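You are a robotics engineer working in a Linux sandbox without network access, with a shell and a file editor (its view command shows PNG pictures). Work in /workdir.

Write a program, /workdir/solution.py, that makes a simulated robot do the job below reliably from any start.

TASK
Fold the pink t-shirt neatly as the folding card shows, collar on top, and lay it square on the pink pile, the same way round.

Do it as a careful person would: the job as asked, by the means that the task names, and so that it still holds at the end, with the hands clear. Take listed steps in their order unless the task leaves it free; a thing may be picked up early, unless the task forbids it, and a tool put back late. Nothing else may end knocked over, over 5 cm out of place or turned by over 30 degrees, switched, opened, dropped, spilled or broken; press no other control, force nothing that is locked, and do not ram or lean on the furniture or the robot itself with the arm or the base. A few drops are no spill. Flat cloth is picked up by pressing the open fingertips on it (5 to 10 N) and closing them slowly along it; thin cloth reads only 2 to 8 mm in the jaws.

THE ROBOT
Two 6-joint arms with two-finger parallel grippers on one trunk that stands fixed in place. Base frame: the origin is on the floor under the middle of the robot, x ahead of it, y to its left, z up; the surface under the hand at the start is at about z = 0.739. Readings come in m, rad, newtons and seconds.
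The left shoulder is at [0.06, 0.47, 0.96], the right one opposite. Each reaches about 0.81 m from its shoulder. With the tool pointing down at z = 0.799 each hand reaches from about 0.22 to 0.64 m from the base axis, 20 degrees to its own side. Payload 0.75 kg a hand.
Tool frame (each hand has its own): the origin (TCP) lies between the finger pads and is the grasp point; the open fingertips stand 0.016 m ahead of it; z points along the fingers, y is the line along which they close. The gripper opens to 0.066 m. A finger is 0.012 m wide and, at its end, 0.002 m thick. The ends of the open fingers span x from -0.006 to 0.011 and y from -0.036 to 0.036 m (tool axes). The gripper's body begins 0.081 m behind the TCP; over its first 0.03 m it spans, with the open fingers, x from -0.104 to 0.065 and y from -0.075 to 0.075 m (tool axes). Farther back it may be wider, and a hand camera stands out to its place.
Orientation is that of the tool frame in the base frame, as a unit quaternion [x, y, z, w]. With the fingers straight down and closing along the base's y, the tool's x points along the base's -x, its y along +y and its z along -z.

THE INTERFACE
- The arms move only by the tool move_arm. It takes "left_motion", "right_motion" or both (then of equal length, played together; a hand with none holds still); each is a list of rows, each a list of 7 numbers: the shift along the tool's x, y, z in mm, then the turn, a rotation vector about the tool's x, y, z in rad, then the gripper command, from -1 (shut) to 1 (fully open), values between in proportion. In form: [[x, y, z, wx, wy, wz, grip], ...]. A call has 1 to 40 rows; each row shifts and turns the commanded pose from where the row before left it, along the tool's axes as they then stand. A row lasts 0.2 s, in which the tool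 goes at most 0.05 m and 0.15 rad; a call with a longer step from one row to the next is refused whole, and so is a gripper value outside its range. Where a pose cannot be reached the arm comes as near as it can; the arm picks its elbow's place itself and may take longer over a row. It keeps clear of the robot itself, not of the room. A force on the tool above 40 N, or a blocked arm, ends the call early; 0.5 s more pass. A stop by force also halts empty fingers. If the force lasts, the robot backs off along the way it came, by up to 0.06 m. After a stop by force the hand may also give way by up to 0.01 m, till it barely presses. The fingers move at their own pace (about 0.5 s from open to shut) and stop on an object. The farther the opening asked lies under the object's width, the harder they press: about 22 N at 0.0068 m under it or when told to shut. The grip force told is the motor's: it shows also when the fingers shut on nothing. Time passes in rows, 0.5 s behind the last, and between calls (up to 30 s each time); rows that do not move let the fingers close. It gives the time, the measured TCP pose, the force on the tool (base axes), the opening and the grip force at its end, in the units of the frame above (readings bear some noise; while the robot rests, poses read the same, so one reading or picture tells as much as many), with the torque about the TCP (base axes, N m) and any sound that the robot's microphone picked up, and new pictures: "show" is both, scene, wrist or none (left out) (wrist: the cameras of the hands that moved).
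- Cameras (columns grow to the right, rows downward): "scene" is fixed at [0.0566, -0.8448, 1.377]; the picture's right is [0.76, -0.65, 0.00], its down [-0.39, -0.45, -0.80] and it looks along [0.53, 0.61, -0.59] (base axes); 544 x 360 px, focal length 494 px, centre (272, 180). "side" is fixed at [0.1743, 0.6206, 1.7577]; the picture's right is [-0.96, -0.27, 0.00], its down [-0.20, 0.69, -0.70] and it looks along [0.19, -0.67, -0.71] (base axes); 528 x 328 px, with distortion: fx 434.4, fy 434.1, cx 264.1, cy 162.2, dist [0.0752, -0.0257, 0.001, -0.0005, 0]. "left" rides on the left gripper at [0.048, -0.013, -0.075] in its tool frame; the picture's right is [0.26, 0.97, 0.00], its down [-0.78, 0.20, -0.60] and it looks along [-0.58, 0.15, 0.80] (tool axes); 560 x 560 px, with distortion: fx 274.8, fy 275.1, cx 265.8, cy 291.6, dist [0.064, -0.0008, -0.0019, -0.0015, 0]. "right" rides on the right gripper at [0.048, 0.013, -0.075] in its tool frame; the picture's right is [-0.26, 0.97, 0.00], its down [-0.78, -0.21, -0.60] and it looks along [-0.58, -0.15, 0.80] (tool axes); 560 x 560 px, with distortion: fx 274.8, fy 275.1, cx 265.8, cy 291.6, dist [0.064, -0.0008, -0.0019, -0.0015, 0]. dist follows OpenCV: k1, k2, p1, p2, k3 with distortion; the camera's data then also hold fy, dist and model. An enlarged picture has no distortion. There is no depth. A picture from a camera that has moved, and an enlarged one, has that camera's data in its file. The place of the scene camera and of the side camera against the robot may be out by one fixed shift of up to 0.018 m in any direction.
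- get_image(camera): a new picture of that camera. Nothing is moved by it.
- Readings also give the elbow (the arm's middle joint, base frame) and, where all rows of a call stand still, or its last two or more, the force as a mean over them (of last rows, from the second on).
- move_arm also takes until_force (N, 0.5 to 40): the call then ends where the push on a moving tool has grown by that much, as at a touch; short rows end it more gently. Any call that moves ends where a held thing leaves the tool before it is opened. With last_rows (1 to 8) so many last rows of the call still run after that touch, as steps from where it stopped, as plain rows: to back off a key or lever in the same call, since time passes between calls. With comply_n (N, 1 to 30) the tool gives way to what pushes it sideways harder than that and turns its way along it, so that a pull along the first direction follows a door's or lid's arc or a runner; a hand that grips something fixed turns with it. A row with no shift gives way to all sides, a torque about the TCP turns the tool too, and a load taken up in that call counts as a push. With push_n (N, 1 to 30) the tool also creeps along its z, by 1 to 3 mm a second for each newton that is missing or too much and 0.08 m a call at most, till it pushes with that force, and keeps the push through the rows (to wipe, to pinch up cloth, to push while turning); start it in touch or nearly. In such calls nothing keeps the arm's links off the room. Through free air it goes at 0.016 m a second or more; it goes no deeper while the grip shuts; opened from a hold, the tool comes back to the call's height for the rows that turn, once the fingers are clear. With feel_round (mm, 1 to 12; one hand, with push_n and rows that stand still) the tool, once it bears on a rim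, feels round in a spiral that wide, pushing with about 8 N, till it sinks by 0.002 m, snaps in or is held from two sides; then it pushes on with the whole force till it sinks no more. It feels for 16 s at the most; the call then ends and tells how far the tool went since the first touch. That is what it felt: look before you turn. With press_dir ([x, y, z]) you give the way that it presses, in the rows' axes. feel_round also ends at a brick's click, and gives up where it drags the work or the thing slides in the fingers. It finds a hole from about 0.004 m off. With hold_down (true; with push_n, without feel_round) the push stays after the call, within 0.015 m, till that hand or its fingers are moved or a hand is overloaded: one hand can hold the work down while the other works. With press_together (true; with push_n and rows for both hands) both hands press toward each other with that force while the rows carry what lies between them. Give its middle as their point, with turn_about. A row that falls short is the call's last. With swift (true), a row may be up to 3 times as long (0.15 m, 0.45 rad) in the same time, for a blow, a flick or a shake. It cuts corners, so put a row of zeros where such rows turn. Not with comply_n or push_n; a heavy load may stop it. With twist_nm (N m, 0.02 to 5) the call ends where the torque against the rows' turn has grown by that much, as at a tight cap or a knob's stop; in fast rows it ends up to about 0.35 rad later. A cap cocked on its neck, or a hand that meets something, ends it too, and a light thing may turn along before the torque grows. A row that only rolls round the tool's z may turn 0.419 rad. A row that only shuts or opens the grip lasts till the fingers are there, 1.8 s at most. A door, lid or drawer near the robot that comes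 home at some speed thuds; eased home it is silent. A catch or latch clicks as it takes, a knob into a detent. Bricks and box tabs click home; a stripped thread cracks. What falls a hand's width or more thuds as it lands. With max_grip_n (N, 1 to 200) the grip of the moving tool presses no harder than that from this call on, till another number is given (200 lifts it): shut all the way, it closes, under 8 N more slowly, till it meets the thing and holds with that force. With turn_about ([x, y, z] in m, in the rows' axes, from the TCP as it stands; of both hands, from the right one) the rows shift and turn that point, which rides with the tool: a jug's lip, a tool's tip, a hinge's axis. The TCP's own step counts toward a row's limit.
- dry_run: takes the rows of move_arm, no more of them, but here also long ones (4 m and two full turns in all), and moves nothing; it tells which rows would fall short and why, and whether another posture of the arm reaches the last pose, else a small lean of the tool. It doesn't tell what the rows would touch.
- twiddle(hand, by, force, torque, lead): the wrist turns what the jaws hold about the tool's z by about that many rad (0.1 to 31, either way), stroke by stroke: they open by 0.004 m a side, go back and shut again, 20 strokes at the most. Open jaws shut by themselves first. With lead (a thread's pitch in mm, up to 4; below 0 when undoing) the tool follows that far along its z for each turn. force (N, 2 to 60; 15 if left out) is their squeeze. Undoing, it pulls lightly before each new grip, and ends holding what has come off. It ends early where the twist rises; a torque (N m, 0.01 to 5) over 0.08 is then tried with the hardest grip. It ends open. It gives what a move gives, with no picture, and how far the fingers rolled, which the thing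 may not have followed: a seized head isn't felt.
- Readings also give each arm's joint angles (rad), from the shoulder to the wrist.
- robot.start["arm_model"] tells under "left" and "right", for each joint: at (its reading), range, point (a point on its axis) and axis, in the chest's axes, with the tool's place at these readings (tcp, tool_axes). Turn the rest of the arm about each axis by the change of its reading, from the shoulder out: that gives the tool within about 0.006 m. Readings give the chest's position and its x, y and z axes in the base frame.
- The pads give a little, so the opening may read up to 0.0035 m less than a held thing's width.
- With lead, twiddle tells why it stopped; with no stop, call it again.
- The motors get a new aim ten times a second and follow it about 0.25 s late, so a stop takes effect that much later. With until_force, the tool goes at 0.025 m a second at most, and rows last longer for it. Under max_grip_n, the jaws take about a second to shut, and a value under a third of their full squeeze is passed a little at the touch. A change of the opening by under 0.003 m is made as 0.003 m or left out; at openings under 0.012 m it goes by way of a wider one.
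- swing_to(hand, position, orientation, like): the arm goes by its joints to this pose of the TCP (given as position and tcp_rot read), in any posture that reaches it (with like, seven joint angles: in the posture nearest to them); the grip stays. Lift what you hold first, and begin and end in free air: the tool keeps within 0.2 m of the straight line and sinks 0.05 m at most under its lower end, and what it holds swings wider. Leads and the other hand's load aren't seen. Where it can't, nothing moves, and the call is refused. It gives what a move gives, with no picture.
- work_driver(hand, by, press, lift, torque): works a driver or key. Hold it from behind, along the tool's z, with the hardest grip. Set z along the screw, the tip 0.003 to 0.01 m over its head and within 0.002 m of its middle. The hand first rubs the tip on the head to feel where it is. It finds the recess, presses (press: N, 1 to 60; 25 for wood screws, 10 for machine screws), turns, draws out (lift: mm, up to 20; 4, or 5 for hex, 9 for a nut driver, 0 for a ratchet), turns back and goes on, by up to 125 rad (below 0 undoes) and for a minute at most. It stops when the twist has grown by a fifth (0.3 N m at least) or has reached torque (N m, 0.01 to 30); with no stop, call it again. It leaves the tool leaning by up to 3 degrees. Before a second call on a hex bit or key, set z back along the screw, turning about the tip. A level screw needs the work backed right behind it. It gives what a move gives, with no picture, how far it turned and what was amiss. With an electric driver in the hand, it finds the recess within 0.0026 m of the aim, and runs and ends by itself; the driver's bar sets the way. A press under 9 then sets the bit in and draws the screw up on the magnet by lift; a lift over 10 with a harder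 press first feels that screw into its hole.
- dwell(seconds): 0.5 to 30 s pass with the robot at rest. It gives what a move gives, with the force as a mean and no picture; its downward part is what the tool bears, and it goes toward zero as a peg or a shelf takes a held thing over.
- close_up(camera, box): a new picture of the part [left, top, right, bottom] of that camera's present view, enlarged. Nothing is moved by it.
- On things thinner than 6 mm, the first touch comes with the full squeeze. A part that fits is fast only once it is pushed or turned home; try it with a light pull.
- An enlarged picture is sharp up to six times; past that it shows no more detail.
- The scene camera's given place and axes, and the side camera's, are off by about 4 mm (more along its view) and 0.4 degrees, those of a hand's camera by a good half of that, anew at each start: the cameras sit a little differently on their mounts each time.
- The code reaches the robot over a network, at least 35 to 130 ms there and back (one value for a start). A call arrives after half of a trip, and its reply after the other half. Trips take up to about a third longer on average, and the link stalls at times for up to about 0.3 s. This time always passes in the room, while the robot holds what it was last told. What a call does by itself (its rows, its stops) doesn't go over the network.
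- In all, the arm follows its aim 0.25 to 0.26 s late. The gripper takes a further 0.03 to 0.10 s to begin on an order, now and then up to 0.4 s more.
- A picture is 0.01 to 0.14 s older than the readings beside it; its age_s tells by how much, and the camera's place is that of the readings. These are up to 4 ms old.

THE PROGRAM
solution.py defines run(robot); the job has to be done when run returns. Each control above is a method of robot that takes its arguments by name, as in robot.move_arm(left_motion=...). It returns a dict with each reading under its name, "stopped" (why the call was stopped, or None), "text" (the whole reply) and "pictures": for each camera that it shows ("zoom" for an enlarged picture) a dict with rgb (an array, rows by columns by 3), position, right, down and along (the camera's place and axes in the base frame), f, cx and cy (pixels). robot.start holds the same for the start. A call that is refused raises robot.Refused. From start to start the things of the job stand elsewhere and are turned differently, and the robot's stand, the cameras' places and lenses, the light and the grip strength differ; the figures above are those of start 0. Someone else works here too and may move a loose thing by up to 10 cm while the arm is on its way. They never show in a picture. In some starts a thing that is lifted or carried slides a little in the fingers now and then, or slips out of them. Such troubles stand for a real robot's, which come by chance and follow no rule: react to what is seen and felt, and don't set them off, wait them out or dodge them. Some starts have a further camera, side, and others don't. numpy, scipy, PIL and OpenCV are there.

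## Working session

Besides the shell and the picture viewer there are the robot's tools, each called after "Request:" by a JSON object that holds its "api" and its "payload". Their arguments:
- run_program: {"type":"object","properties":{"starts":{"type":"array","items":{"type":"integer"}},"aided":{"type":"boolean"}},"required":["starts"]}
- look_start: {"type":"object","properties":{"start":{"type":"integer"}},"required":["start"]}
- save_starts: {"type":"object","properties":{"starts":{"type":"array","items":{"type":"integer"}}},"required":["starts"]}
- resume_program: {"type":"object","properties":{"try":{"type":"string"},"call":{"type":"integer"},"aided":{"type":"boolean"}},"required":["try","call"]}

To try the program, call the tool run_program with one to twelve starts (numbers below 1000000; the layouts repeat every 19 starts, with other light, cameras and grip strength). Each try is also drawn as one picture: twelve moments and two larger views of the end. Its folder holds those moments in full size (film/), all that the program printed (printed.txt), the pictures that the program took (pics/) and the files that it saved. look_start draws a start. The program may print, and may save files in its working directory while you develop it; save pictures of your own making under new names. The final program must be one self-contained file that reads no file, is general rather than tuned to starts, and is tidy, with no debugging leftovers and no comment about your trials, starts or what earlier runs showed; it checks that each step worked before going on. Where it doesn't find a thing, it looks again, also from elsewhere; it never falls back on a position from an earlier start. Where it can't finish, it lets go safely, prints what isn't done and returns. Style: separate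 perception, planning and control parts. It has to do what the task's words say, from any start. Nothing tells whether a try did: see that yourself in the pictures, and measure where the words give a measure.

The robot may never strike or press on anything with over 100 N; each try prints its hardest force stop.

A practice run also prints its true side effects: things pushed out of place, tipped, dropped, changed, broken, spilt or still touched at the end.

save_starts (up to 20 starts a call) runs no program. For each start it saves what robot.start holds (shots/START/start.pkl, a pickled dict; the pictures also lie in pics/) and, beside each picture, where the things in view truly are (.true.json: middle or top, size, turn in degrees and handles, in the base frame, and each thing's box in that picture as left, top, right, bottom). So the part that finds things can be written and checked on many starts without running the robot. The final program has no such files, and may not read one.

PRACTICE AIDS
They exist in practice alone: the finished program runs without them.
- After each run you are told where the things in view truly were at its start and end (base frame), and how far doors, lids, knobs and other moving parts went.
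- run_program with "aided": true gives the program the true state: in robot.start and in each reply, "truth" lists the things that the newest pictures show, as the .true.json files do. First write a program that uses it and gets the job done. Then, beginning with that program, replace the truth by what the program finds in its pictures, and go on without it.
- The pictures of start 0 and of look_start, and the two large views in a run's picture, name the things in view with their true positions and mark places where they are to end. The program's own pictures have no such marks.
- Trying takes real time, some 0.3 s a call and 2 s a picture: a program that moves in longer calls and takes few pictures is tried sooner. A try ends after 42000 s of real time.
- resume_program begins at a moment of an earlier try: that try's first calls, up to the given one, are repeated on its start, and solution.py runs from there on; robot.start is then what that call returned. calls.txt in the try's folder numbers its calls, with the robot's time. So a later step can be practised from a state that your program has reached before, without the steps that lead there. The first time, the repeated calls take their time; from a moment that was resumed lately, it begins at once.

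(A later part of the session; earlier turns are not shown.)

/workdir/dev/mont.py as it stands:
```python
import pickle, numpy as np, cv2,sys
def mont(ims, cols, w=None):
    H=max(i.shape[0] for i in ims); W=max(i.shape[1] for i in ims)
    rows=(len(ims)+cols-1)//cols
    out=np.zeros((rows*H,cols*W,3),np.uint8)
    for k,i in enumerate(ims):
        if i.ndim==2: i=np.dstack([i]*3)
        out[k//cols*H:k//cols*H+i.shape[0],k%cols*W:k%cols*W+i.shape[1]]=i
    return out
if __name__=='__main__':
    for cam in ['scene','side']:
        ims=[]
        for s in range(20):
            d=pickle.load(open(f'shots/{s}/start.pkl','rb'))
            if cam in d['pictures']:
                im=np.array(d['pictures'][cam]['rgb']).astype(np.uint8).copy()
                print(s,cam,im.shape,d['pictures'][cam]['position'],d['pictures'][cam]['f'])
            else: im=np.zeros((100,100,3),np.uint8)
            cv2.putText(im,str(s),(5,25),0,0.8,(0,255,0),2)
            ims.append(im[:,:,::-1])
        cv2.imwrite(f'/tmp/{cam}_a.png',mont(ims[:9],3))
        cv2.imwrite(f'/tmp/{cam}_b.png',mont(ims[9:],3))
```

```bash
cd /workdir/dev && cat src/e_task.py
```

```text
# ----------------------------------------------------------------------------------------------
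# The job
# ----------------------------------------------------------------------------------------------

class Job:
    """The steps of the card. shirt is the garment's frame, and outline its present shape in it."""

    ATTEMPTS = 3
    TRAVEL = 0.045  # step of a move through free air

    def __init__(self, robot):
        self.rig = Rig(robot)
        self.hands, self.models = self.rig.hands, self.rig.models
        self.shirt, self.outline, self.edge_height = None, PATTERN, CLOTH
        self.pile, self.table, self.nearest = None, NOMINAL_TABLE, None

    def steps(self):
        return [("find the shirt", self.survey),
                ("find the pile", self.find_pile),
                ("fold the first side in", lambda: self.fold_side(self.pile_hand)),
                ("fold the second side in", lambda: self.fold_side(self.free_hand)),
                ("fold the hem up", self.fold_hem),
                ("lay the shirt on the pile, collar on top", self.lay_on_pile),
                ("square it with the pile", self.square_up)]

    @property
    def pile_hand(self):
        return "left" if self.pile.origin[1] > 0 else "right"

    @property
    def free_hand(self):
        return HANDS[self.pile_hand == "left"]

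    # Looking

    def look_from(self, poses):
        self.rig.glide(poses, dict.fromkeys(poses, FULL_OPENING), self.TRAVEL)
        return self.rig.look(*poses)

    def survey(self):
        """Find the spread shirt, and calibrate the arms and cameras on it."""
        views = self.rig.views(self.rig.robot.start)
        ahead = Frame(np.array([HEM_LINE, 0, self.table]), 0.0)
        for _ in range(self.ATTEMPTS):
            for poses in survey_poses(find_flat_shirt(views, self.table) or ahead):
                views += self.look_from(poses)
            guess = find_flat_shirt(views, self.table)
            if guess:
                self.shirt, share = self.rig.calibration.fit(views, guess)
                for hand in self.hands.values():
                    hand.aim = hand.tip
                if share > 0.75:
                    self.table = self.shirt.origin[2]
                    return
            views = self.look_from({name: rest_pose(name, self.table) for name in HANDS})
        raise Trouble("no spread shirt is in view")

    def find_pile(self):
        views = [view for view in self.rig.views(self.rig.robot.start) if view.camera not in HANDS]
        for name, y in (("right", -0.40), ("right", -0.55), ("left", 0.40)):
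            for x in (0.27, 0.45):
                views += self.look_from({name: aimed(np.array([0.36, y, self.table + 0.34]),
                                                     -0.26 * SIDE[name], np.array([x, y, self.table]))})
            for guess in spot_piles(views, self.shirt):
                if self.look_at_pile(guess):
                    self.nearest = min(self.shirt.to_base(*PATTERN.T)[:, 0].min(),
                                       self.pile.to_base(*PILE.T)[:, 0].min())
                    return
        raise Trouble("no pile is in view")

    def look_at_pile(self, guess):
        """Measure the pile from straight above, following it if it is not where it was thought."""
        name = "left" if guess.origin[1] > 0 else "right"
        for _ in range(self.ATTEMPTS):
            foot = Frame(np.r_[guess.origin[:2], self.table], guess.yaw)
            view, = self.look_from({name: shifted(plan_view_pose(name, foot), UP * 2 * LAYER)})
            guess = read_pile(view, foot)
            if guess is None:
                return False
            if np.linalg.norm(foot.to_local(guess.origin)) < 0.025:
                self.pile = guess
                return True
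        return False

    def look_at_shirt(self):
        """Update the shirt's frame; returns how far its edges are off the expected outline."""
        middle = self.shirt.moved(*(self.outline.min(0) + self.outline.max(0)) / 2)
        views = self.look_from(overview_poses(middle))
        self.shirt, _ = refind(views, self.shirt, self.outline, self.edge_height)
        return max(misfit(views, self.shirt, self.outline, self.edge_height, self.pile))

    def check_shape(self):
        if self.look_at_shirt() > 0.04 and self.look_at_shirt() > 0.04:
            raise Trouble("the shirt does not lie as it should")

    # Handling cloth

    def slide(self, spots, goal, yaw=0.0, opening=0.0):
        """Press fingertips on spots of the garment and slide it to a new frame."""
        def poses(t, height):
            frame = Frame(start.origin + t * (goal.origin - start.origin), start.yaw + t * angle)
            upright = {name: Pose(frame.to_base(*spot, height), tool_axes(yaw + t * angle))
                       for name, spot in spots.items()}
            return {name: self.models[name].leaned(pose) if opening else pose
                    for name, pose in upright.items()}

        start, angle = self.shirt, wrap(goal.yaw - self.shirt.yaw)
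        self.rig.glide(poses(0, 0.06), dict.fromkeys(spots, opening), self.TRAVEL)
        self.rig.glide(poses(0, self.edge_height), step=0.016)
        legs = int(np.linalg.norm(goal.origin - start.origin) / 0.1) + 1
        for leg in range(1, legs + 1):
            self.rig.press(spots, 7)
            self.rig.glide({name: Pose(np.r_[pose.p[:2], self.hands[name].aim.p[2]], pose.R)
                            for name, pose in poses(leg / legs, 0).items()}, step=0.018, rows=2)
        self.rig.shift(dict.fromkeys(spots, UP * 0.06), step=0.025)
        self.shirt = goal

    def take(self, pinches):
        """Pinch up the garment with each hand named; returns its frame as each hand saw it."""
        def poses(height):
            return {name: shifted(pinches[name].pose(self.models[name], seen[name]), UP * height)
                    for name in empty}

        empty, seen = list(pinches), dict.fromkeys(pinches, self.shirt)
        for _ in range(self.ATTEMPTS):
            for view in self.look_from(poses(0.045)):
                edge = pinches[view.camera].edge
                seen[view.camera], share = fit_outline(
                    [view], seen[view.camera], self.outline, self.edge_height,
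                    keep=lambda u, v: np.hypot(u - edge[0], v - edge[1]) < 0.085)
                if share < 0.3:
                    raise Slip("the cloth's edge is not under the fingers")
            self.rig.glide(poses(0.024), {name: pinches[name].opening for name in empty}, rows=2)
            self.rig.settle(empty, 0.003, (1, 1, 0))
            self.rig.glide(poses(0), step=0.012)
            self.rig.press(empty, 8)
            self.rig.shift({name: pinches[name].stroke(seen[name]) for name in empty},
                           dict.fromkeys(empty, 0), rows=int(pinches[empty[0]].opening / 0.0035))
            empty = [name for name in pinches if not self.hands[name].holds]
            if not empty:
                return seen
            self.rig.shift(dict.fromkeys(empty, UP * 0.03))
        raise Slip("the fingers do not catch the cloth")

    def release(self, ways, opening=0.022):
        """Open the hands and draw them off the cloth's edge, each along its own way."""
        self.rig.shift({name: way * opening / 2 + UP * 0.003 for name, way in ways.items()},
                       dict.fromkeys(ways, opening), rows=2)
        self.rig.shift({name: way * opening * 0.7 + UP * 0.065 for name, way in ways.items()}, step=0.025)

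    def put_back(self, pinches):
        """Lay out flat again whatever is still held, and look afresh."""
        holding = {name: pinch for name, pinch in pinches.items() if self.hands[name].holds}
        empty = [name for name in pinches if name not in holding]
        if empty:
            self.rig.shift(dict.fromkeys(empty, UP * 0.05))
            self.rig.glide({name: rest_pose(name, self.table) for name in empty}, step=self.TRAVEL)
        if holding:
            self.rig.glide({name: shifted(pinch.pose(self.models[name], self.shirt), UP * 0.012)
                            for name, pinch in holding.items()}, step=0.02)
            self.release({name: self.shirt.direction(*pinch.outward) for name, pinch in holding.items()})
        self.look_at_shirt()

    def persist(self, pinches, move):
        """Make a move with pinched cloth, starting over if the cloth gets away."""
        for _ in range(self.ATTEMPTS - 1):
            try:
                return move(pinches)
            except Slip:
                self.put_back(pinches)
        return move(pinches)

    # Sides and sleeves in

    def fold_side(self, near):
        self.persist(side_pinches(near), self.swing_side)
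        self.outline = clipped(self.outline, (0, SIDE[near]), FOLD)
        self.edge_height += 0.001
        self.check_shape()

    def offer_side(self, far, pinch):
        """Slide the shirt toward the far hand until that reaches the side to be folded."""
        for _ in range(self.ATTEMPTS):
            past = -SIDE[far] * self.shirt.to_base(*pinch.edge)[1]
            if past < ACROSS or self.models[far].strain(pinch.pose(self.models[far], self.shirt)) < 0.002:
                return
            lead = (self.outline[:, 1] * SIDE[far]).max() - 0.025
            spots = {far: (0.31, SIDE[far] * min(lead, 0.16)),
                     HANDS[far == "left"]: (max(0.05, 0.295 - self.shirt.origin[0]), SIDE[far] * min(lead, 0.08))}
            self.slide(spots, towed(self.shirt, self.shirt.origin[1] + SIDE[far] * (past - ACROSS + 0.005)))
            self.check_shape()

    def swing_side(self, pinches):
        """Lift a side, tow the shirt by it to where the arms can finish, and lay it over."""
        def swing(frames, axes, phases):
            self.rig.follow({name: side_swing(self.hands[name].aim, frames[name], pinches[name].held,
                                              axes[name], phases) for name in pinches})

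        near, far = pinches
        side = SIDE[near]
        self.offer_side(far, pinches[far])
        seen = self.take(pinches)
        swing(seen, {name: self.hands[name].aim.R for name in pinches}, np.linspace(0, TOWING, 5))
        goal = towed(self.shirt, side * 0.012)
        taut = goal.moved(0, side * 0.014, side * 0.025)
        axes = {near: tool_axes(goal.yaw + 0.5 * side), far: tool_axes(goal.yaw)}
        self.rig.glide({name: Pose(side_arc(taut, pinch.held, TOWING), axes[name])
                        for name, pinch in pinches.items()}, step=0.022)
        self.shirt = goal
        swing(dict.fromkeys(pinches, goal), axes, np.linspace(TOWING, np.pi / 2, 4))
        collar, share = fit_outline(self.rig.look(near), goal, self.outline, CLOTH,
                                    keep=lambda u, v: (u > 0.33) & (side * v < 0.06))
        if share > 0.5:
            neck = collar.to_base(NECK, 0)
            self.shirt = Frame(neck, bearing(neck - goal.origin)).moved(-NECK, 0)
        outward = self.shirt.direction(0, side)
        axes = {near: tool_axes(goal.yaw - 0.5 * side), far: tool_axes(goal.yaw, 0.5, bearing(outward))}
        swing(dict.fromkeys(pinches, self.shirt), axes, np.linspace(np.pi / 2, np.pi, 9))
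        self.release(dict.fromkeys(pinches, -outward))

    # Hem up to the shoulders

    def fold_hem(self):
        self.persist(hem_pinches(), self.swing_hem)
        self.shirt, self.outline, self.edge_height = self.shirt.moved(MIDDLE, 0), PACKET, 0.008
        self.check_shape()

    def swing_hem(self, pinches):
        def poses(u, height, wide=0.0, yaw=np.pi / 2):
            return {name: Pose(self.shirt.to_base(u, pinch.held[1] + SIDE[name] * wide, height),
                               tool_axes(self.shirt.yaw + SIDE[name] * yaw, pinch.lean,
                                         self.shirt.yaw - SIDE[name] * np.pi / 2))
                    for name, pinch in pinches.items()}

        for _ in range(self.ATTEMPTS):
            x, y = self.shirt.origin[0], self.shirt.to_base(NECK, 0)[1]
            if x > HEM_LINE - 0.012 and abs(y) < 0.045:
                break
            self.slide({"left": (max(0.06, 0.3 - x), 0.0), "right": (0.35, 0.0)},
                       Frame(np.array([max(x, HEM_LINE + 0.003), 0, self.table]), 0.0))
            self.check_shape()
        self.rig.glide(poses(0.08, 0.16, 0.07, 0.0), step=self.TRAVEL)
        self.rig.glide(poses(0.03, 0.10, 0.05, 1.2), step=self.TRAVEL)
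        self.take(pinches)
        self.rig.glide(poses(0.04, 0.17), step=0.022)
        self.rig.glide(poses(0.15, 0.15), step=0.025)
        views = self.rig.look(*HANDS)
        spine = Chart(self.shirt, (0.15, 0.45), (-0.04, 0.04), 0.002)
        neck = spine.u[np.cumsum(spine.cloth(views, CLOTH).mean(1)).argmax()]
        self.shirt, _ = fit_outline(views, self.shirt.moved(neck - NECK, 0), self.outline, CLOTH,
                                    keep=lambda u, v: u > 0.29)
        self.rig.follow({name: [shifted(between(self.hands[name].aim, end, t), UP * 0.1 * t * (1 - t))
                                for t in np.linspace(0, 1, 10)[1:]]
                         for name, end in poses(0.372, 0.016, 0.003, 1.75).items()})
        self.release(dict.fromkeys(pinches, self.shirt.direction(1, 0)), 0.025)
        self.rig.glide({name: Pose(np.array([0.42, 0.16 * side, self.table + 0.21]), tool_axes(0.6 * side))
                        for name, side in SIDE.items()}, step=self.TRAVEL)

    # Collar on top, square on the pile

    def lay_on_pile(self):
        side = SIDE[self.free_hand]
        self.persist({self.pile_hand: Pinch((0, FOLD * side), (0, side), 0.035, 0.010)}, self.turn_over)

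    def slide_packet(self, goal):
        name = self.pile_hand
        self.slide({name: (-0.015, 0.01 * SIDE[name])}, goal,
                   bearing(self.shirt.origin - self.models[name].shoulder), 0.064)

    def turn_over(self, pinches):
        name, side = self.pile_hand, SIDE[self.free_hand]
        self.rig.glide({self.free_hand: rest_pose(self.free_hand, self.table)}, step=self.TRAVEL)
        if not self.look_at_pile(self.pile):
            self.find_pile()
        goal = beside(self.pile, side, self.table, max(self.nearest - 0.01, 0.195))
        for _ in range(self.ATTEMPTS):
            self.rig.glide({name: Pose(self.shirt.to_base(-0.04, 0, 0.2), FINGERS_DOWN)}, step=self.TRAVEL)
            self.slide_packet(goal)
            views = self.look_from({name: plan_view_pose(name, self.shirt)})
            self.shirt, _ = refind(views, self.shirt, PACKET, self.edge_height)
            if np.linalg.norm(self.shirt.origin - goal.origin) < 0.025 and abs(self.shirt.yaw - goal.yaw) < 0.15:
                break
        self.take(pinches)
        self.rig.follow({name: page_turn(self.hands[name].aim, self.pile, side, self.table)})
        self.release({name: self.pile.direction(0, -side)}, 0.034)

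    def square_up(self):
        name = self.pile_hand
        for _ in range(self.ATTEMPTS):
            view, = self.look_from({name: plan_view_pose(name, self.pile)})
            star = find_star(view, self.pile, LAYER)
            if star is None:
                raise Trouble("the shirt's front does not show on the pile")
            self.shirt = star.moved(-STAR, 0)
            sticks_out, _ = misfit([view], self.pile, PACKET, self.edge_height)
            if sticks_out < 0.008:
                return
            self.slide_packet(self.pile)

    def clear_away(self):
        """Set down what is held, and bring both hands clear of the work."""
        holding = [name for name, hand in self.hands.items() if hand.holds]
        for name in holding:
            place = self.hands[name].aim.p
            over_pile = np.abs(self.pile.to_local(place)).max() < 0.13
            floor = self.pile.origin[2] if over_pile else self.table
            with suppress(Trouble):
                self.rig.shift({name: UP * min(floor + 0.03 - place[2], 0)}, step=0.02)
                self.release({name: np.zeros(3)})
        with suppress(Trouble):
            self.rig.shift({name: UP * max(self.table + 0.2 - hand.aim.p[2], 0)
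                            for name, hand in self.hands.items()})
            self.rig.glide({name: rest_pose(name, self.table) for name in HANDS},
                           dict.fromkeys(HANDS, FULL_OPENING), self.TRAVEL)


def run(robot):
    job = Job(robot)
    steps = job.steps()
    try:
        while steps:
            steps[0][1]()
            steps.pop(0)
        print("Done: the shirt is folded and lies square on the pile.")
    except (Trouble, robot.Refused) as trouble:
        print(f"Not done: {'; '.join(name for name, _ in steps)}. Reason: {trouble}.")
    job.clear_away()
```

```bash
cd /workdir/dev && cat build.sh devlog.py hooks.py mm.py state.py e8.py
```

```text
#!/bin/bash
cd /workdir; if [ $# -gt 0 ]; then cat dev/src/*.py dev/devlog.py "$@" > solution.py; else cat dev/src/*.py > solution.py; fi
cat dev/src/*.py > dev/sol.py; python3 -m py_compile solution.py; date

import os, pickle, time, re
np.set_printoptions(precision=4, suppress=True, linewidth=200)
_dev=open('dev.txt','w')
def say(*a): print(*a,file=_dev,flush=True)
class Log:
    def __init__(s,robot):
        s.r=robot; s.start=robot.start; s.Refused=robot.Refused; s.n=0; s.rig=None
        s.f=open('log.pkl','wb'); s.dump('start',{},robot.start)
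    def dump(s,name,kw,r):
        r=dict(r); r['pictures']={c:{k:v for k,v in p.items() if k!='rgb'} for c,p in (r.get('pictures') or {}).items()}
        pickle.dump((name,kw,r),s.f); s.f.flush()
    def __getattr__(s,name):
        def call(**kw):
            t=time.time(); r=getattr(s.r,name)(**kw); s.n+=1; s.last=r
            s.dump(name,kw,r)
            msg=f"[{s.n}] {name[:4]} {time.time()-t:.0f}s t={r.get('clock')} {kw.get('camera','')}"
            if name=='move_arm':
                s.last_move=r
                for h in HANDS:
                    if h+'_motion' in kw and s.rig:
                        H=s.rig.hands[h]; H.update(r)
                        msg+=f"| {h[0]} {np.round(H.tip.p*1000).astype(int)} e{np.round((H.tip.p-H.aim.p)*1000,1)} F{np.round(H.force).astype(int)} o{r[h+'_opening']*1000:.1f} "
                bad=[l for l in r['text'].split('\n') if 'out of reach' in l]
                if r.get('stopped') or bad: msg+=f" STOP {r['stopped']} {bad}"
            say(msg)
            return r
        return call
def truth(r):
    return {t['name']:t for t in sorted(r.get('truth') or [],key=lambda t:t['centre'][2])}
START=int(re.findall(r'start(\d+)',os.getcwd())[0])
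def snap(rig,tag,cam,box=None):
    r=rig.robot.close_up(camera=cam,box=[int(x) for x in box]) if box is not None else rig.robot.get_image(camera=cam)
    im=np.asarray(list(r['pictures'].values())[0]['rgb'],np.uint8)
    if cam in HANDS: im=im[::-1,::-1]
    cv2.imwrite(f's_{tag}.png',im[...,::-1])
def snap_at(rig,tag,cam,p,size):
    if cam not in rig.robot.cams: return
    v=rig.robot.cams[cam]; c=v.project(np.array(p)); r=size*v.matrix[0,0]/np.linalg.norm(p-v.pose.p); H,W=v.rgb.shape[:2]
    box=[max(0,c[0]-1.3*r),max(0,c[1]-r),min(W,c[0]+1.3*r),min(H,c[1]+r)]
    if box[2]-box[0]>20 and box[3]-box[1]>20: snap(rig,tag,cam,box)
TIPBOX=[130,60,410,340]
def top(tag,views,frame,polygon=None,h=0.005,U=(-0.05,0.45),V=(-0.27,0.27),cell=0.001):
    ch=Chart(frame,U,V,cell); P=ch.points(h); acc=np.zeros(P.shape,np.float32); best=np.zeros(P.shape[:2])
    for v in views:
        ok=v.sample((~ndimage.binary_dilation(ndimage.binary_opening(v.dark,iterations=3),iterations=8,border_value=1)).astype(np.float32),P)
        d=P-v.pose.p; w=(ok>.99)*np.abs(d[...,2])/np.linalg.norm(d,axis=-1)**3
        m=w>best; acc[m]=v.sample(v.rgb,P)[m]; best=np.maximum(best,w)
    im=np.ascontiguousarray(acc.astype(np.uint8))
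    if polygon is not None:
        for q in (polygon-[U[0],V[0]])/cell: cv2.circle(im,(int(q[1]),int(q[0])),2,(0,160,0),-1)
    cv2.imwrite(f's_{tag}.png',im[::-1,::-1,::-1])
def fs(f): return f"({f.origin[0]*1000:.0f},{f.origin[1]*1000:.0f},{np.degrees(f.yaw):.1f})"
def tshirt(rig):
    return truth(rig.robot.last).get('pink t-shirt')
def tlocal(rig,f):
    t=tshirt(rig)
    return None if not t else (np.round(f.to_local(np.array(t['own_corners']+[t['neck']]))*1000).astype(int).tolist(), round((t['top_z']-f.origin[2])*1000))
_vf=open('views.pkl','wb'); _views=Rig.views
def _logged_views(self,reply):
    vs=_views(self,reply)
    for v in vs:
        v.n=self.robot.n; pickle.dump((v.n,v.camera,tuple(v.pose),v.q,{k:x for k,x in reply['pictures'][v.camera].items() if k!='rgb'}),_vf); _vf.flush()
    return vs
Rig.views=_logged_views
def edges(views,f,us,h=0.006):
    ch=Chart(f,(-0.05,0.45),(-0.27,0.27),0.001); c=ch.cloth(views,h)>0; out=[]
    for u in us:
        i=np.flatnonzero(c[int((u+0.05)*1000)]); out.append(f'{i[0]-270}:{i[-1]-270}' if len(i) else '-')
    for v in (-0.07,0,0.07):
        i=np.flatnonzero(c[:,int((v+0.27)*1000)]); out.append(f'u{i[0]-50}:{i[-1]-50}' if len(i) else '-')
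    return ' '.join(out)
_J=[]; _stage=['A',0]
def tag():
    _stage[1]+=1; return f'{_stage[0]}{_stage[1]}'
def hook(owner,name,before=None,after=None):
    f=getattr(owner,name) if owner else globals()[name]
    def g(*a,**k):
        if before: before(*a,**k)
        try: r=f(*a,**k)
        except Trouble as e: say('TROUBLE',name,e); raise
        if after: after(r,*a,**k)
        return r
    setattr(owner,name,g) if owner else globals().__setitem__(name,g)
def stage(n): _stage[:]=[n,0]; say('==',n)
def _init(r,job,robot):
    _J.append(job); robot.rig=job.rig
def _surveyed(r,job):
    job.rig.robot.cams={c:job.rig.calibration.place(View(c,p)) for c,p in job.rig.robot.start['pictures'].items() if c not in HANDS}
    say('calib',fs(job.shirt),job.table,tlocal(job.rig,job.shirt))
def save_state(job):
    r=job.rig; pk=lambda f:None if f is None else tuple(f)
    last=dict(r.robot.last_move,pictures={})
    pickle.dump(dict(start=dict(r.robot.start),last=last,errors={h:m.errors for h,m in r.models.items()},fixed=r.calibration.fixed,
        hands={h:dict(command=tuple(H.command),aim=tuple(H.aim),aim_q=H.aim_q,lead=H.lead,trim=H.trim,opening=H.opening) for h,H in r.hands.items()},
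        job={k:(('F',tuple(v)) if isinstance(v,Frame) else ('V',v)) for k,v in vars(job).items() if k not in ('rig','hands','models')}),open(f'state_{r.robot.n}.pkl','wb'))
def _refound(r,views,frame,poly,h):
    job=_J[0]; f,share=r; t=tag(); small=poly[:,0].min()<-0.05
    if small: top(t,views,f,poly,h,(-.16,.16),(-.16,.16),0.0007); f=f.moved(-MIDDLE,0)
    else: top(t,views,f,poly)
    say(t,'n',job.rig.robot.n,fs(frame),fs(r[0]),f'{share:.2f}',np.round(np.array(misfit(views,r[0],poly,h,job.pile))*1000),tlocal(job.rig,f),edges(views,f,(0.21,0.29,0.36) if small else (0.02,0.1,0.2,0.3,0.36)))
    save_state(job)
def _star(r,view,frame,h):
    job=_J[0]
    if _stage[0]!='E': return
    t=tag(); top(t,[view],frame,PILE,0.008,(-.16,.16),(-.16,.16),0.0007); snap_at(job.rig,t+'s','scene',frame.origin,0.12); T=tshirt(job.rig)
    if r: say(t,'star',np.round(frame.to_local(r.moved(-STAR,0).origin)*1000),round(np.degrees(r.yaw-frame.yaw),1),np.round(np.array(misfit([view],frame,PACKET,0.008))*1000))
    P=truth(job.rig.robot.last).get('folded pink t-shirt')
    if T and P:
        f=Frame(np.r_[P['centre'][:2],P['foot_top_z'][1]],np.radians(P['yaw']+90)); say(t,'true',np.round(f.to_local(np.array(T['corners']))*1000).astype(int).tolist(),tlocal(job.rig,f))
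def _release(job,ways,*a):
    c=np.mean([job.hands[h].aim.p for h in ways],axis=0); snap_at(job.rig,_stage[0]+'rel','scene',c,0.17)
    say('release',fs(job.shirt),tlocal(job.rig,job.shirt))
    _stage[:]=[_stage[0]+'x',0]
hook(Job,'__init__',after=_init); hook(Job,'survey',after=_surveyed); hook(None,'refind',after=_refound); hook(None,'find_star',after=_star)
hook(Job,'fold_side',lambda job,near:stage(near[0].upper())); hook(Job,'fold_hem',lambda job:stage('H')); hook(Job,'lay_on_pile',lambda job:stage('P')); hook(Job,'square_up',lambda job:stage('E'))
hook(Job,'release',_release); hook(Job,'put_back',lambda job,p:say('PUTBACK'))
hook(Job,'take',after=lambda seen,job,P:say('took',{h:(np.round(job.shirt.to_local(seen[h].to_base(*P[h].edge))*1000-P[h].edge*1000).tolist(),job.hands[h].read_opening) for h in P}))
hook(Job,'look_at_pile',after=lambda r,job,g:say('pile',r,job.pile and (fs(job.pile),round(job.pile.origin[2]-job.table,3))))
hook(Job,'slide',lambda job,spots,goal,*a:say('slide',fs(job.shirt),fs(goal)))
_run=run
def run(robot): _run(Log(robot))
import sys,cv2,glob,re,numpy as np,os
sys.path.insert(0,'/workdir/dev')
from mont import mont
# usage: mm.py runprefix cols size tag...   (a tag with * takes the newest match)
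runs=sorted([r for p in sys.argv[1].split(',') for r in glob.glob(f'/workdir/runs/{p}'+('' if 'start' in p else '*'))],key=lambda r:(r.split('/')[-1][:3],int(re.findall(r'start(\d+)',r)[0]))); cols=int(sys.argv[2]); S=int(sys.argv[3])
ims=[]
for run in runs:
    for n in sys.argv[4:]:
        f=sorted(glob.glob(f'{run}/s_{n}.png'),key=os.path.getmtime)
        im=cv2.imread(f[-1]) if f else np.zeros((S//2,S,3),np.uint8)
        k=S/max(im.shape[:2])
        im=cv2.resize(im,None,fx=k,fy=k,interpolation=cv2.INTER_AREA if k<1 else cv2.INTER_CUBIC)
        cv2.putText(im,re.findall(r'start(\d+)',run)[0]+' '+(f[-1].split('/s_')[1][:-4] if f else ''),(3,13),0,0.45,(0,200,0),1); ims.append(im)
cv2.imwrite('/tmp/m.png',mont(ims,cols))
"""state.py RUN CALL: rebuild calibration and commanded poses of an earlier try for resume_program."""
import sys,pickle; sys.path.insert(0,'/workdir/dev')
from sol import *
from geo import load
def views_of(run):
    out=[]; import glob
    files=sorted([f for f in glob.glob(f'/workdir/runs/{run}/pics/*.png') if '/000_' not in f],key=lambda f:int(f.split('/')[-1].split('_')[0]))
    calls=[i for i,(name,kw,r) in enumerate(load(f'/workdir/runs/{run}/log.pkl')) if i and r['pictures']]
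    name=dict(zip(calls[::-1],files[::-1]))
    for n,cam,pose,q,pic in load(f'/workdir/runs/{run}/views.pkl'):
        v=View(cam,dict(pic,rgb=cv2.imread(name.get(n,f'/workdir/runs/{run}/pics/000_{cam}.png'))[...,::-1]),q); v.n=n; v.pose=Pose(*pose); out.append(v)
    return out
if __name__=='__main__':
    run,call=sys.argv[1],int(sys.argv[2]); L=load(f'/workdir/runs/{run}/log.pkl'); st=L[0][2]
    models={h:ArmModel(st,h) for h in HANDS}; cal=Calibration(models)
    vs=views_of(run); vs=[cal.place(v) for v in vs[:12+sum(v.n==0 for v in vs)]]
    shirt,share=cal.fit(vs,find_flat_shirt([v for v in vs if v.n==0],NOMINAL_TABLE)); print(shirt,share)
    rd=lambda r,h:Pose(np.array(r[h+'_position']),Rotation.from_quat(r[h+'_tcp_rot']).as_matrix())
    cmd={h:rd(st,h) for h in HANDS}; op={}; T={}
    for name,kw,r in L[:call+1]:
        for t in sorted(r.get('truth') or [],key=lambda t:t['centre'][2]): T[t['name']]=t
        if name!='move_arm': continue
        last=r
        for h in HANDS:
            for row in kw.get(h+'_motion',[]): c=cmd[h]; cmd[h]=Pose(c.p+c.R@row[:3]/1000,c.R@turn(row[3:6])); op[h]=(row[6]+1)*.033
            if r['stopped'] and h+'_motion' in kw: cmd[h]=rd(r,h)
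    print({h:cmd[h].p-rd(last,h).p for h in HANDS})
    pickle.dump(dict(start=st,last=last,errors={h:m.errors for h,m in models.items()},fixed=cal.fixed,cmd={h:tuple(c) for h,c in cmd.items()},op=op,z=shirt.origin[2],T=T),open(f'/workdir/dev/state_{run.split("start")[1]}.pkl','wb'))
PACK={11:(0.185,0.017,-1.4),8:(0.168,0.037,-2.9),0:(0.191,0.063,-5.7),6:(0.205,0.068,-10.1)}
RECT=np.array([(-.097,.085),(.093,.085),(.093,-.085),(-.097,-.085)])
def finish(rig,pile,tag='E'):
    rig.glide({'right':aimed(pile.to_base(0.05,0,0.24),pile.yaw+0.26,pile.to_base(-0.03,0))},{'right':FULL_OPENING},step=0.045)
    views=rig.look('right'); f=pile.moved(-0.2,0)
    top(tag,views,f,np.array([(.1005,.09),(.2995,.09),(.2995,-.09),(.1005,-.09)]),0.012,(0.04,0.36),(-0.16,0.16),0.0007)
    snap_at(rig,tag+'s','scene',pile.to_base(0,0),0.12); t=tshirt(rig)
    if t: print(tag,np.round(pile.to_local(np.array(t['corners']))*1000).tolist(),tlocal(rig,pile))
def shots(rig,tag,p,size=0.16):
    snap_at(rig,tag,'scene',p,size)
    v=rig.robot.cams.get('L')
    if v is not None:
        c=v.project(np.array(p)); r=size*v.matrix[0,0]/np.linalg.norm(p-v.pose.p)
        snap(rig,tag+'l','left',np.clip([c[0]-1.3*r,c[1]-r,c[0]+1.3*r,c[1]+r],0,560))
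def watch(rig,pile,y=0.05):
    rig.glide({'left':aimed(np.array([0.36,y,0.93]),-1.4,pile.origin+[0,0.1,0])},{'left':FULL_OPENING},step=0.045)
    rig.robot.cams['L']=rig.look('left')[0]
def corner(rig,pk,pile,s=1,bite=0.035,thick=0.010,power=1.6,over=0.02,tilt=0.0):
    H=rig.hands['right']
    rig.glide({'left':aimed(np.array([0.36,0.34,0.95]),-1.3,pk.to_base(0,0.15))},step=0.045)
    out=unit((-0.097,s*0.085))
    P=Pinch((-0.092,s*0.080),out,bite,thick,yaw=s*0.9)
    pk=take(rig,pk,RECT,{'right':P},'K',0.008)['right']
    L=0.252-bite; y0=jaw_yaw(pk.direction(*out),P.yaw)
    ts=np.arange(1,15)/14*np.pi/2
    rig.follow({'right':[Pose(pk.to_base(*(P.held-out*0.8*L*(1-np.cos(t))),0.012+L*np.sin(t)),tool_axes(y0)) for t in ts]})
    rig.shift({'right':UP*0.06},step=0.02)
    snap_at(rig,'Ka','scene',H.aim.p-UP*0.1,0.15); snap(rig,'Kal','left')
    d=pile.direction(out[0],-out[1]); y1=jaw_yaw(d,pile.yaw-s*0.9); end=pile.to_base(P.held[0],-P.held[1])
    a=Pose(end-d*(L+over)+UP*(L+0.03),tool_axes(y1))
    rig.glide({'right':Pose((H.aim.p+a.p)/2,tool_axes((y0+y1)/2))},step=0.025)
    rig.glide({'right':a},step=0.025); watch(rig,pile)
    shots(rig,'Kb',H.aim.p-UP*0.13,0.17)
    path=[Pose(end-d*(L+over)*(1-np.sin(t)**(2/power))+UP*(0.012+(L-0.012)*abs(np.cos(t))**(2/power)),tool_axes(y1,tilt*t/1.57,bearing(-d))) for t in ts]
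    rig.follow({'right':path[:7]}); shots(rig,'Kc',pile.to_base(0,0,0.06))
    rig.follow({'right':path[7:]}); shots(rig,'Kd',pile.to_base(0,0,0.02),0.13)
    rig.shift({'right':d*0.014+UP*0.003},{'right':0.035},rows=3)
    rig.shift({'right':UP*0.08+d*0.02},step=0.02)
    finish(rig,pile)
def push(rig,pk,goal,tag='P'):
    H=rig.hands['right']; a=wrap(goal.yaw-pk.yaw); y=0.6-a/2
    rig.glide({'right':Pose(pk.origin+UP*0.06,tool_axes(y))},{'right':0.064},step=0.045)
    rig.glide({'right':Pose(pk.origin+UP*0.012,tool_axes(y))},step=0.015); rig.press(['right'],6)
    rig.glide({'right':Pose(np.r_[goal.origin[:2],H.aim.p[2]],tool_axes(y+a))},step=0.015)
    rig.shift({'right':UP*0.06})
    rig.glide({'right':aimed(goal.to_base(0.05,0,0.24),goal.yaw+0.26,goal.to_base(-0.03,0))},{'right':FULL_OPENING},step=0.045)
    views=rig.look('right'); pk,share=fit_outline(views,goal,RECT,0.008)
    print(tag,fs(goal),fs(pk),share); top(tag,views,pk,RECT,0.008,(-.16,.16),(-.16,.16),0.0007)
    return pk
def page(rig,pk,pile,gap=0.03,bite=0.035,thick=0.010,high=0.11,u=0.01,tilt=0.5):
    H=rig.hands['right']
    rig.glide({'left':aimed(np.array([0.36,0.34,0.95]),-1.3,pk.to_base(0,0.15))},step=0.045)
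    g=pile.moved(0,0.175+gap); g=Frame(np.r_[max(g.origin[0],0.32),g.origin[1],pk.origin[2]],g.yaw)
    g=Frame(g.origin,bearing(g.origin-pile.origin)-np.pi/2)
    pk=push(rig,pk,g); watch(rig,pile,0.2)
    P=Pinch((u,0.085),(0,1),bite,thick,yaw=0)
    pk=take(rig,pk,RECT,{'right':P},'K',0.008)['right']
    a=Pose(pk.to_base(*P.held,0.03),tool_axes(pk.yaw)); b=Pose(pile.to_base(u,-P.held[1],0.018),tool_axes(pile.yaw,tilt,pile.yaw+np.pi/2))
    rig.glide({'right':a},step=0.015)
    path=[]
    for t in np.arange(1,19)/18:
        p=between(a,b,t); p.p[2]=np.interp(t,[0,0.35,0.8,1],[a.p[2],pk.origin[2]+high,pk.origin[2]+high,b.p[2]]); path.append(p)
    for i,n in enumerate('abc'):
        rig.follow({'right':path[[0,6,10][i]:[6,10,14][i]]}); shots(rig,'K'+n,H.aim.p-UP*0.05,0.14)
    rig.follow({'right':path[14:]}); shots(rig,'Kd',pile.to_base(0,0,0.02),0.13)
    d=pile.direction(0,-1)
    rig.shift({'right':d*0.014+UP*0.003},{'right':0.03},rows=3)
    rig.shift({'right':UP*0.06+d*0.04},step=0.02)
    finish(rig,pile)
def run(robot):
    q=open('/workdir/dev/queue.txt').read().strip().split('\n'); n=int(os.getcwd().split('/')[-1][:3])
    cmd=dict(l.split(' ',1) for l in q)[str(n)]; print(cmd)
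    rig,z,pile=resume(robot); x,y,a=PACK[START]; pk=Frame(np.array([x,y,z]),np.radians(a)).moved(0.288,0)
    eval(cmd)
```

```bash
cd /workdir && ls runs | tail -30; ls runs/011_start15; python3 dev/mm.py 011_start5,011_start13,011_start15,011_start16,011_start17,011_start18 4 400 'P?' E1 'E1s' 'Prel'; cat runs/011_start15/dev.txt | tail -60
```

```text
007_start6
007_start7
007_start8
007_start9
008_start0
008_start1
008_start11
008_start12
008_start13
008_start17
008_start2
008_start3
008_start4
008_start5
008_start6
008_start8
009_start11
010_start11
011_start1
011_start12
011_start13
011_start15
011_start16
011_start17
011_start18
011_start2
011_start3
011_start4
011_start5
011_start7
calls.txt
dev.txt
film
film.png
log.pkl
pics
printed.txt
s_E1.png
s_E1s.png
s_E2.png
s_E2s.png
s_E3.png
s_E3s.png
s_H1.png
s_Hrel.png
s_Hx1.png
s_L1.png
s_Lrel.png
s_Lx1.png
s_P1.png
s_Prel.png
s_R1.png
s_Rrel.png
s_Rx1.png
solution.py
state_116.pkl
state_133.pkl
state_37.pkl
state_55.pkl
state_64.pkl
state_85.pkl
state_94.pkl
views.pkl
slide (532,8,-1.2) (443,-316,-6.8)
[121] move 2s t=174.9 | r [514  -4 791] e[-2.  -1.5 -3.7] F[1 2 2] o64.1 
[122] move 22s t=176.3 | r [516   0 746] e[-0.8  2.2  3.3] F[-2  0  5] o64.1 
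[123] move 27s t=177.2 | r [516   0 745] e[-0.7  2.4  4.4] F[-7 -8  8] o64.1 
[124] move 62s t=179.0 | r [492 -77 745] e[-1.5  5.9  4. ] F[-4 -3  2] o64.1 
[125] move 29s t=179.9 | r [493 -76 744] e[-0.7  6.8  6.4] F[-4 -2  6] o64.0 
[126] move 62s t=181.5 | r [ 472 -154  743] e[0.4 9.1 5.9] F[6 6 4] o64.0 
[127] move 32s t=182.3 | r [ 472 -155  743] e[0.3 8.5 7.5] F[3 5 8] o64.0 
[128] move 59s t=184.0 | r [ 452 -234  743] e[3.2 9.3 7.2] F[5 6 5] o64.0 
[129] move 31s t=184.9 | r [ 452 -234  743] e[3.2 9.2 8.3] F[4 4 7] o64.0 
[130] move 60s t=186.5 | r [ 431 -315  742] e[4.4 8.6 7.8] F[5 5 7] o64.0 
[131] move 31s t=187.8 | r [ 426 -322  793] e[-0.3  1.7 -1.2] F[ 0  0 -4] o64.1 
[132] move 1s t=189.6 | r [ 479 -321  967] e[ 1.1 -0.7 -2.2] F[-10  -2  -2] o64.1 
[133] get_ 1s t=None right
P1 n 133 (443,-316,-6.8) (441,-313,-5.5) 0.80 [9. 2.] ([[381, -52], [382, 44], [307, -52], [311, 34], [387, -7]], 34) -262:90 -270:93 -270:90 u197:385 u194:387 u197:387
[134] move 1s t=191.6 | r [ 446 -241  784] e[-2.1  0.3 -0.7] F[2 0 2] o64.1 
[135] get_ 1s t=None right
[136] move 14s t=193.3 | r [ 459 -237  762] e[-0.5  2.3 -1.2] F[-5 -3  1] o44.2 
[137] move 25s t=194.6 | r [ 460 -236  741] e[0.4 3.2 1.8] F[-5 -2  3] o44.2 
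[138] move 16s t=195.4 | r [ 460 -236  740] e[0.  3.1 2.5] F[-8 -3  7] o44.0 
[139] move 58s t=198.5 | r [ 460 -248  741] e[3.1 9.2 9. ] F[5 6 8] o6.2 
took {'right': ([12.0, 3.0], 0.0062)}
[140] move 80s t=203.2 | r [ 377 -594  791] e[-0.8  9.2 -3.6] F[-2  3  2] o6.0 
[141] clos 2s t=None scene
release (441,-313,-5.5) ([[66, -202], [27, -309], [-4, -183], [-29, -256], [53, -242]], 103)
[142] move 14s t=204.4 | r [ 370 -611  794] e[ 1.4  6.2 -3.3] F[-2  3  0] o33.7 
[143] move 11s t=205.8 | r [ 356 -631  860] e[ 0.4  6.3 -3. ] F[ 1  1 -3] o33.7 
== E
[144] move 1s t=207.7 | r [ 443 -565 1008] e[-1.4  0.6 -3.8] F[-8  2 -2] o65.8 
[145] get_ 1s t=None right
[146] clos 0s t=None scene
E1 star [-34.  14.] 13.0 [20. 10.]
E1 true [[-113, -62], [52, -66], [38, 123], [-126, 90]] ([[47, 92], [61, -23], [-24, 77], [-14, 0], [53, 51]], 45)
slide (395,-516,-20.1) (415,-546,-33.1)
[147] move 1s t=209.8 | r [ 374 -518  838] e[-2.9  2.5  1.4] F[ 5 -2 -2] o65.8 
[148] move 15s t=211.7 | r [ 376 -518  785] e[-1.5  2.3  0. ] F[ 1 -1  6] o62.9 
[149] move 15s t=212.8 | r [ 397 -541  784] e[ 0.2  6.  -0.2] F[-6  3  4] o62.8 
[150] move 16s t=214.0 | r [ 397 -542  842] e[-0.4  4.3 -3. ] F[ 0  2 -4] o62.8 
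[151] move 3s t=215.4 | r [ 446 -563 1007] e[ 1.4  2.3 -4.1] F[-7  2 -2] o65.8 
[152] get_ 1s t=None right
[153] clos 0s t=None scene
E2 star [-2.  3.] 2.5 [38. 24.]
E2 true [[-114, -63], [52, -65], [37, 122], [-126, 90]] ([[47, 93], [60, -22], [-24, 77], [-14, 1], [53, 50]], 42)
slide (415,-542,-30.6) (415,-546,-33.1)
[154] move 1s t=217.5 | r [ 396 -542  834] e[-1.   1.3 -2.5] F[ 6 -2 -3] o65.8 
[155] move 17s t=219.5 | r [ 397 -540  784] e[ 0.1  3.5 -1. ] F[0 0 7] o63.1 
[156] move 17s t=220.5 | r [ 397 -541  784] e[-0.3  5.9 -0.9] F[-4  3  6] o63.0 
[157] move 14s t=221.8 | r [ 396 -543  842] e[-1.2  3.5 -2.2] F[ 0  0 -3] o62.8 
[158] move 1s t=223.2 | r [ 444 -562 1006] e[-0.2  4.  -5.6] F[-7  2 -1] o65.8 
[159] get_ 1s t=None right
[160] clos 0s t=None scene
E3 star [-3.  4.] 2.2 [36. 24.]
E3 true [[-114, -63], [52, -65], [37, 122], [-126, 90]] ([[47, 93], [60, -22], [-24, 77], [-14, 1], [53, 50]], 42)
slide (415,-542,-30.9) (415,-546,-33.1)
[161] move 1s t=225.3 | r [ 397 -539  833] e[-0.6  3.8 -3.5] F[ 4 -2 -2] o65.8 
[162] move 14s t=227.4 | r [ 397 -539  784] e[-0.7  3.7 -0.6] F[0 0 6] o63.1 
[163] move 18s t=228.5 | r [ 397 -540  784] e[-0.8  6.4 -0.9] F[-4  2  6] o62.9 
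[164] move 16s t=229.8 | r [ 396 -543  843] e[-1.4  3.6 -1.8] F[ 0 -1 -4] o62.8 
[165] move 1s t=231.0 | l [ 329  201 1003] e[-0.7  0.6 -1.5] F[ 6 -5  2] o64.1 | r [ 395 -543  930] e[-2.2  4.1 -4.3] F[ 1  1 -4] o62.8 
[166] move 1s t=233.3 | l [ 329  201 1003] e[-0.7  0.6 -1.5] F[ 4 -5  2] o64.1 | r [ 331 -200 1002] e[ 0.6 -0.1 -2.2] F[-4 -4 -2] o65.8 
```

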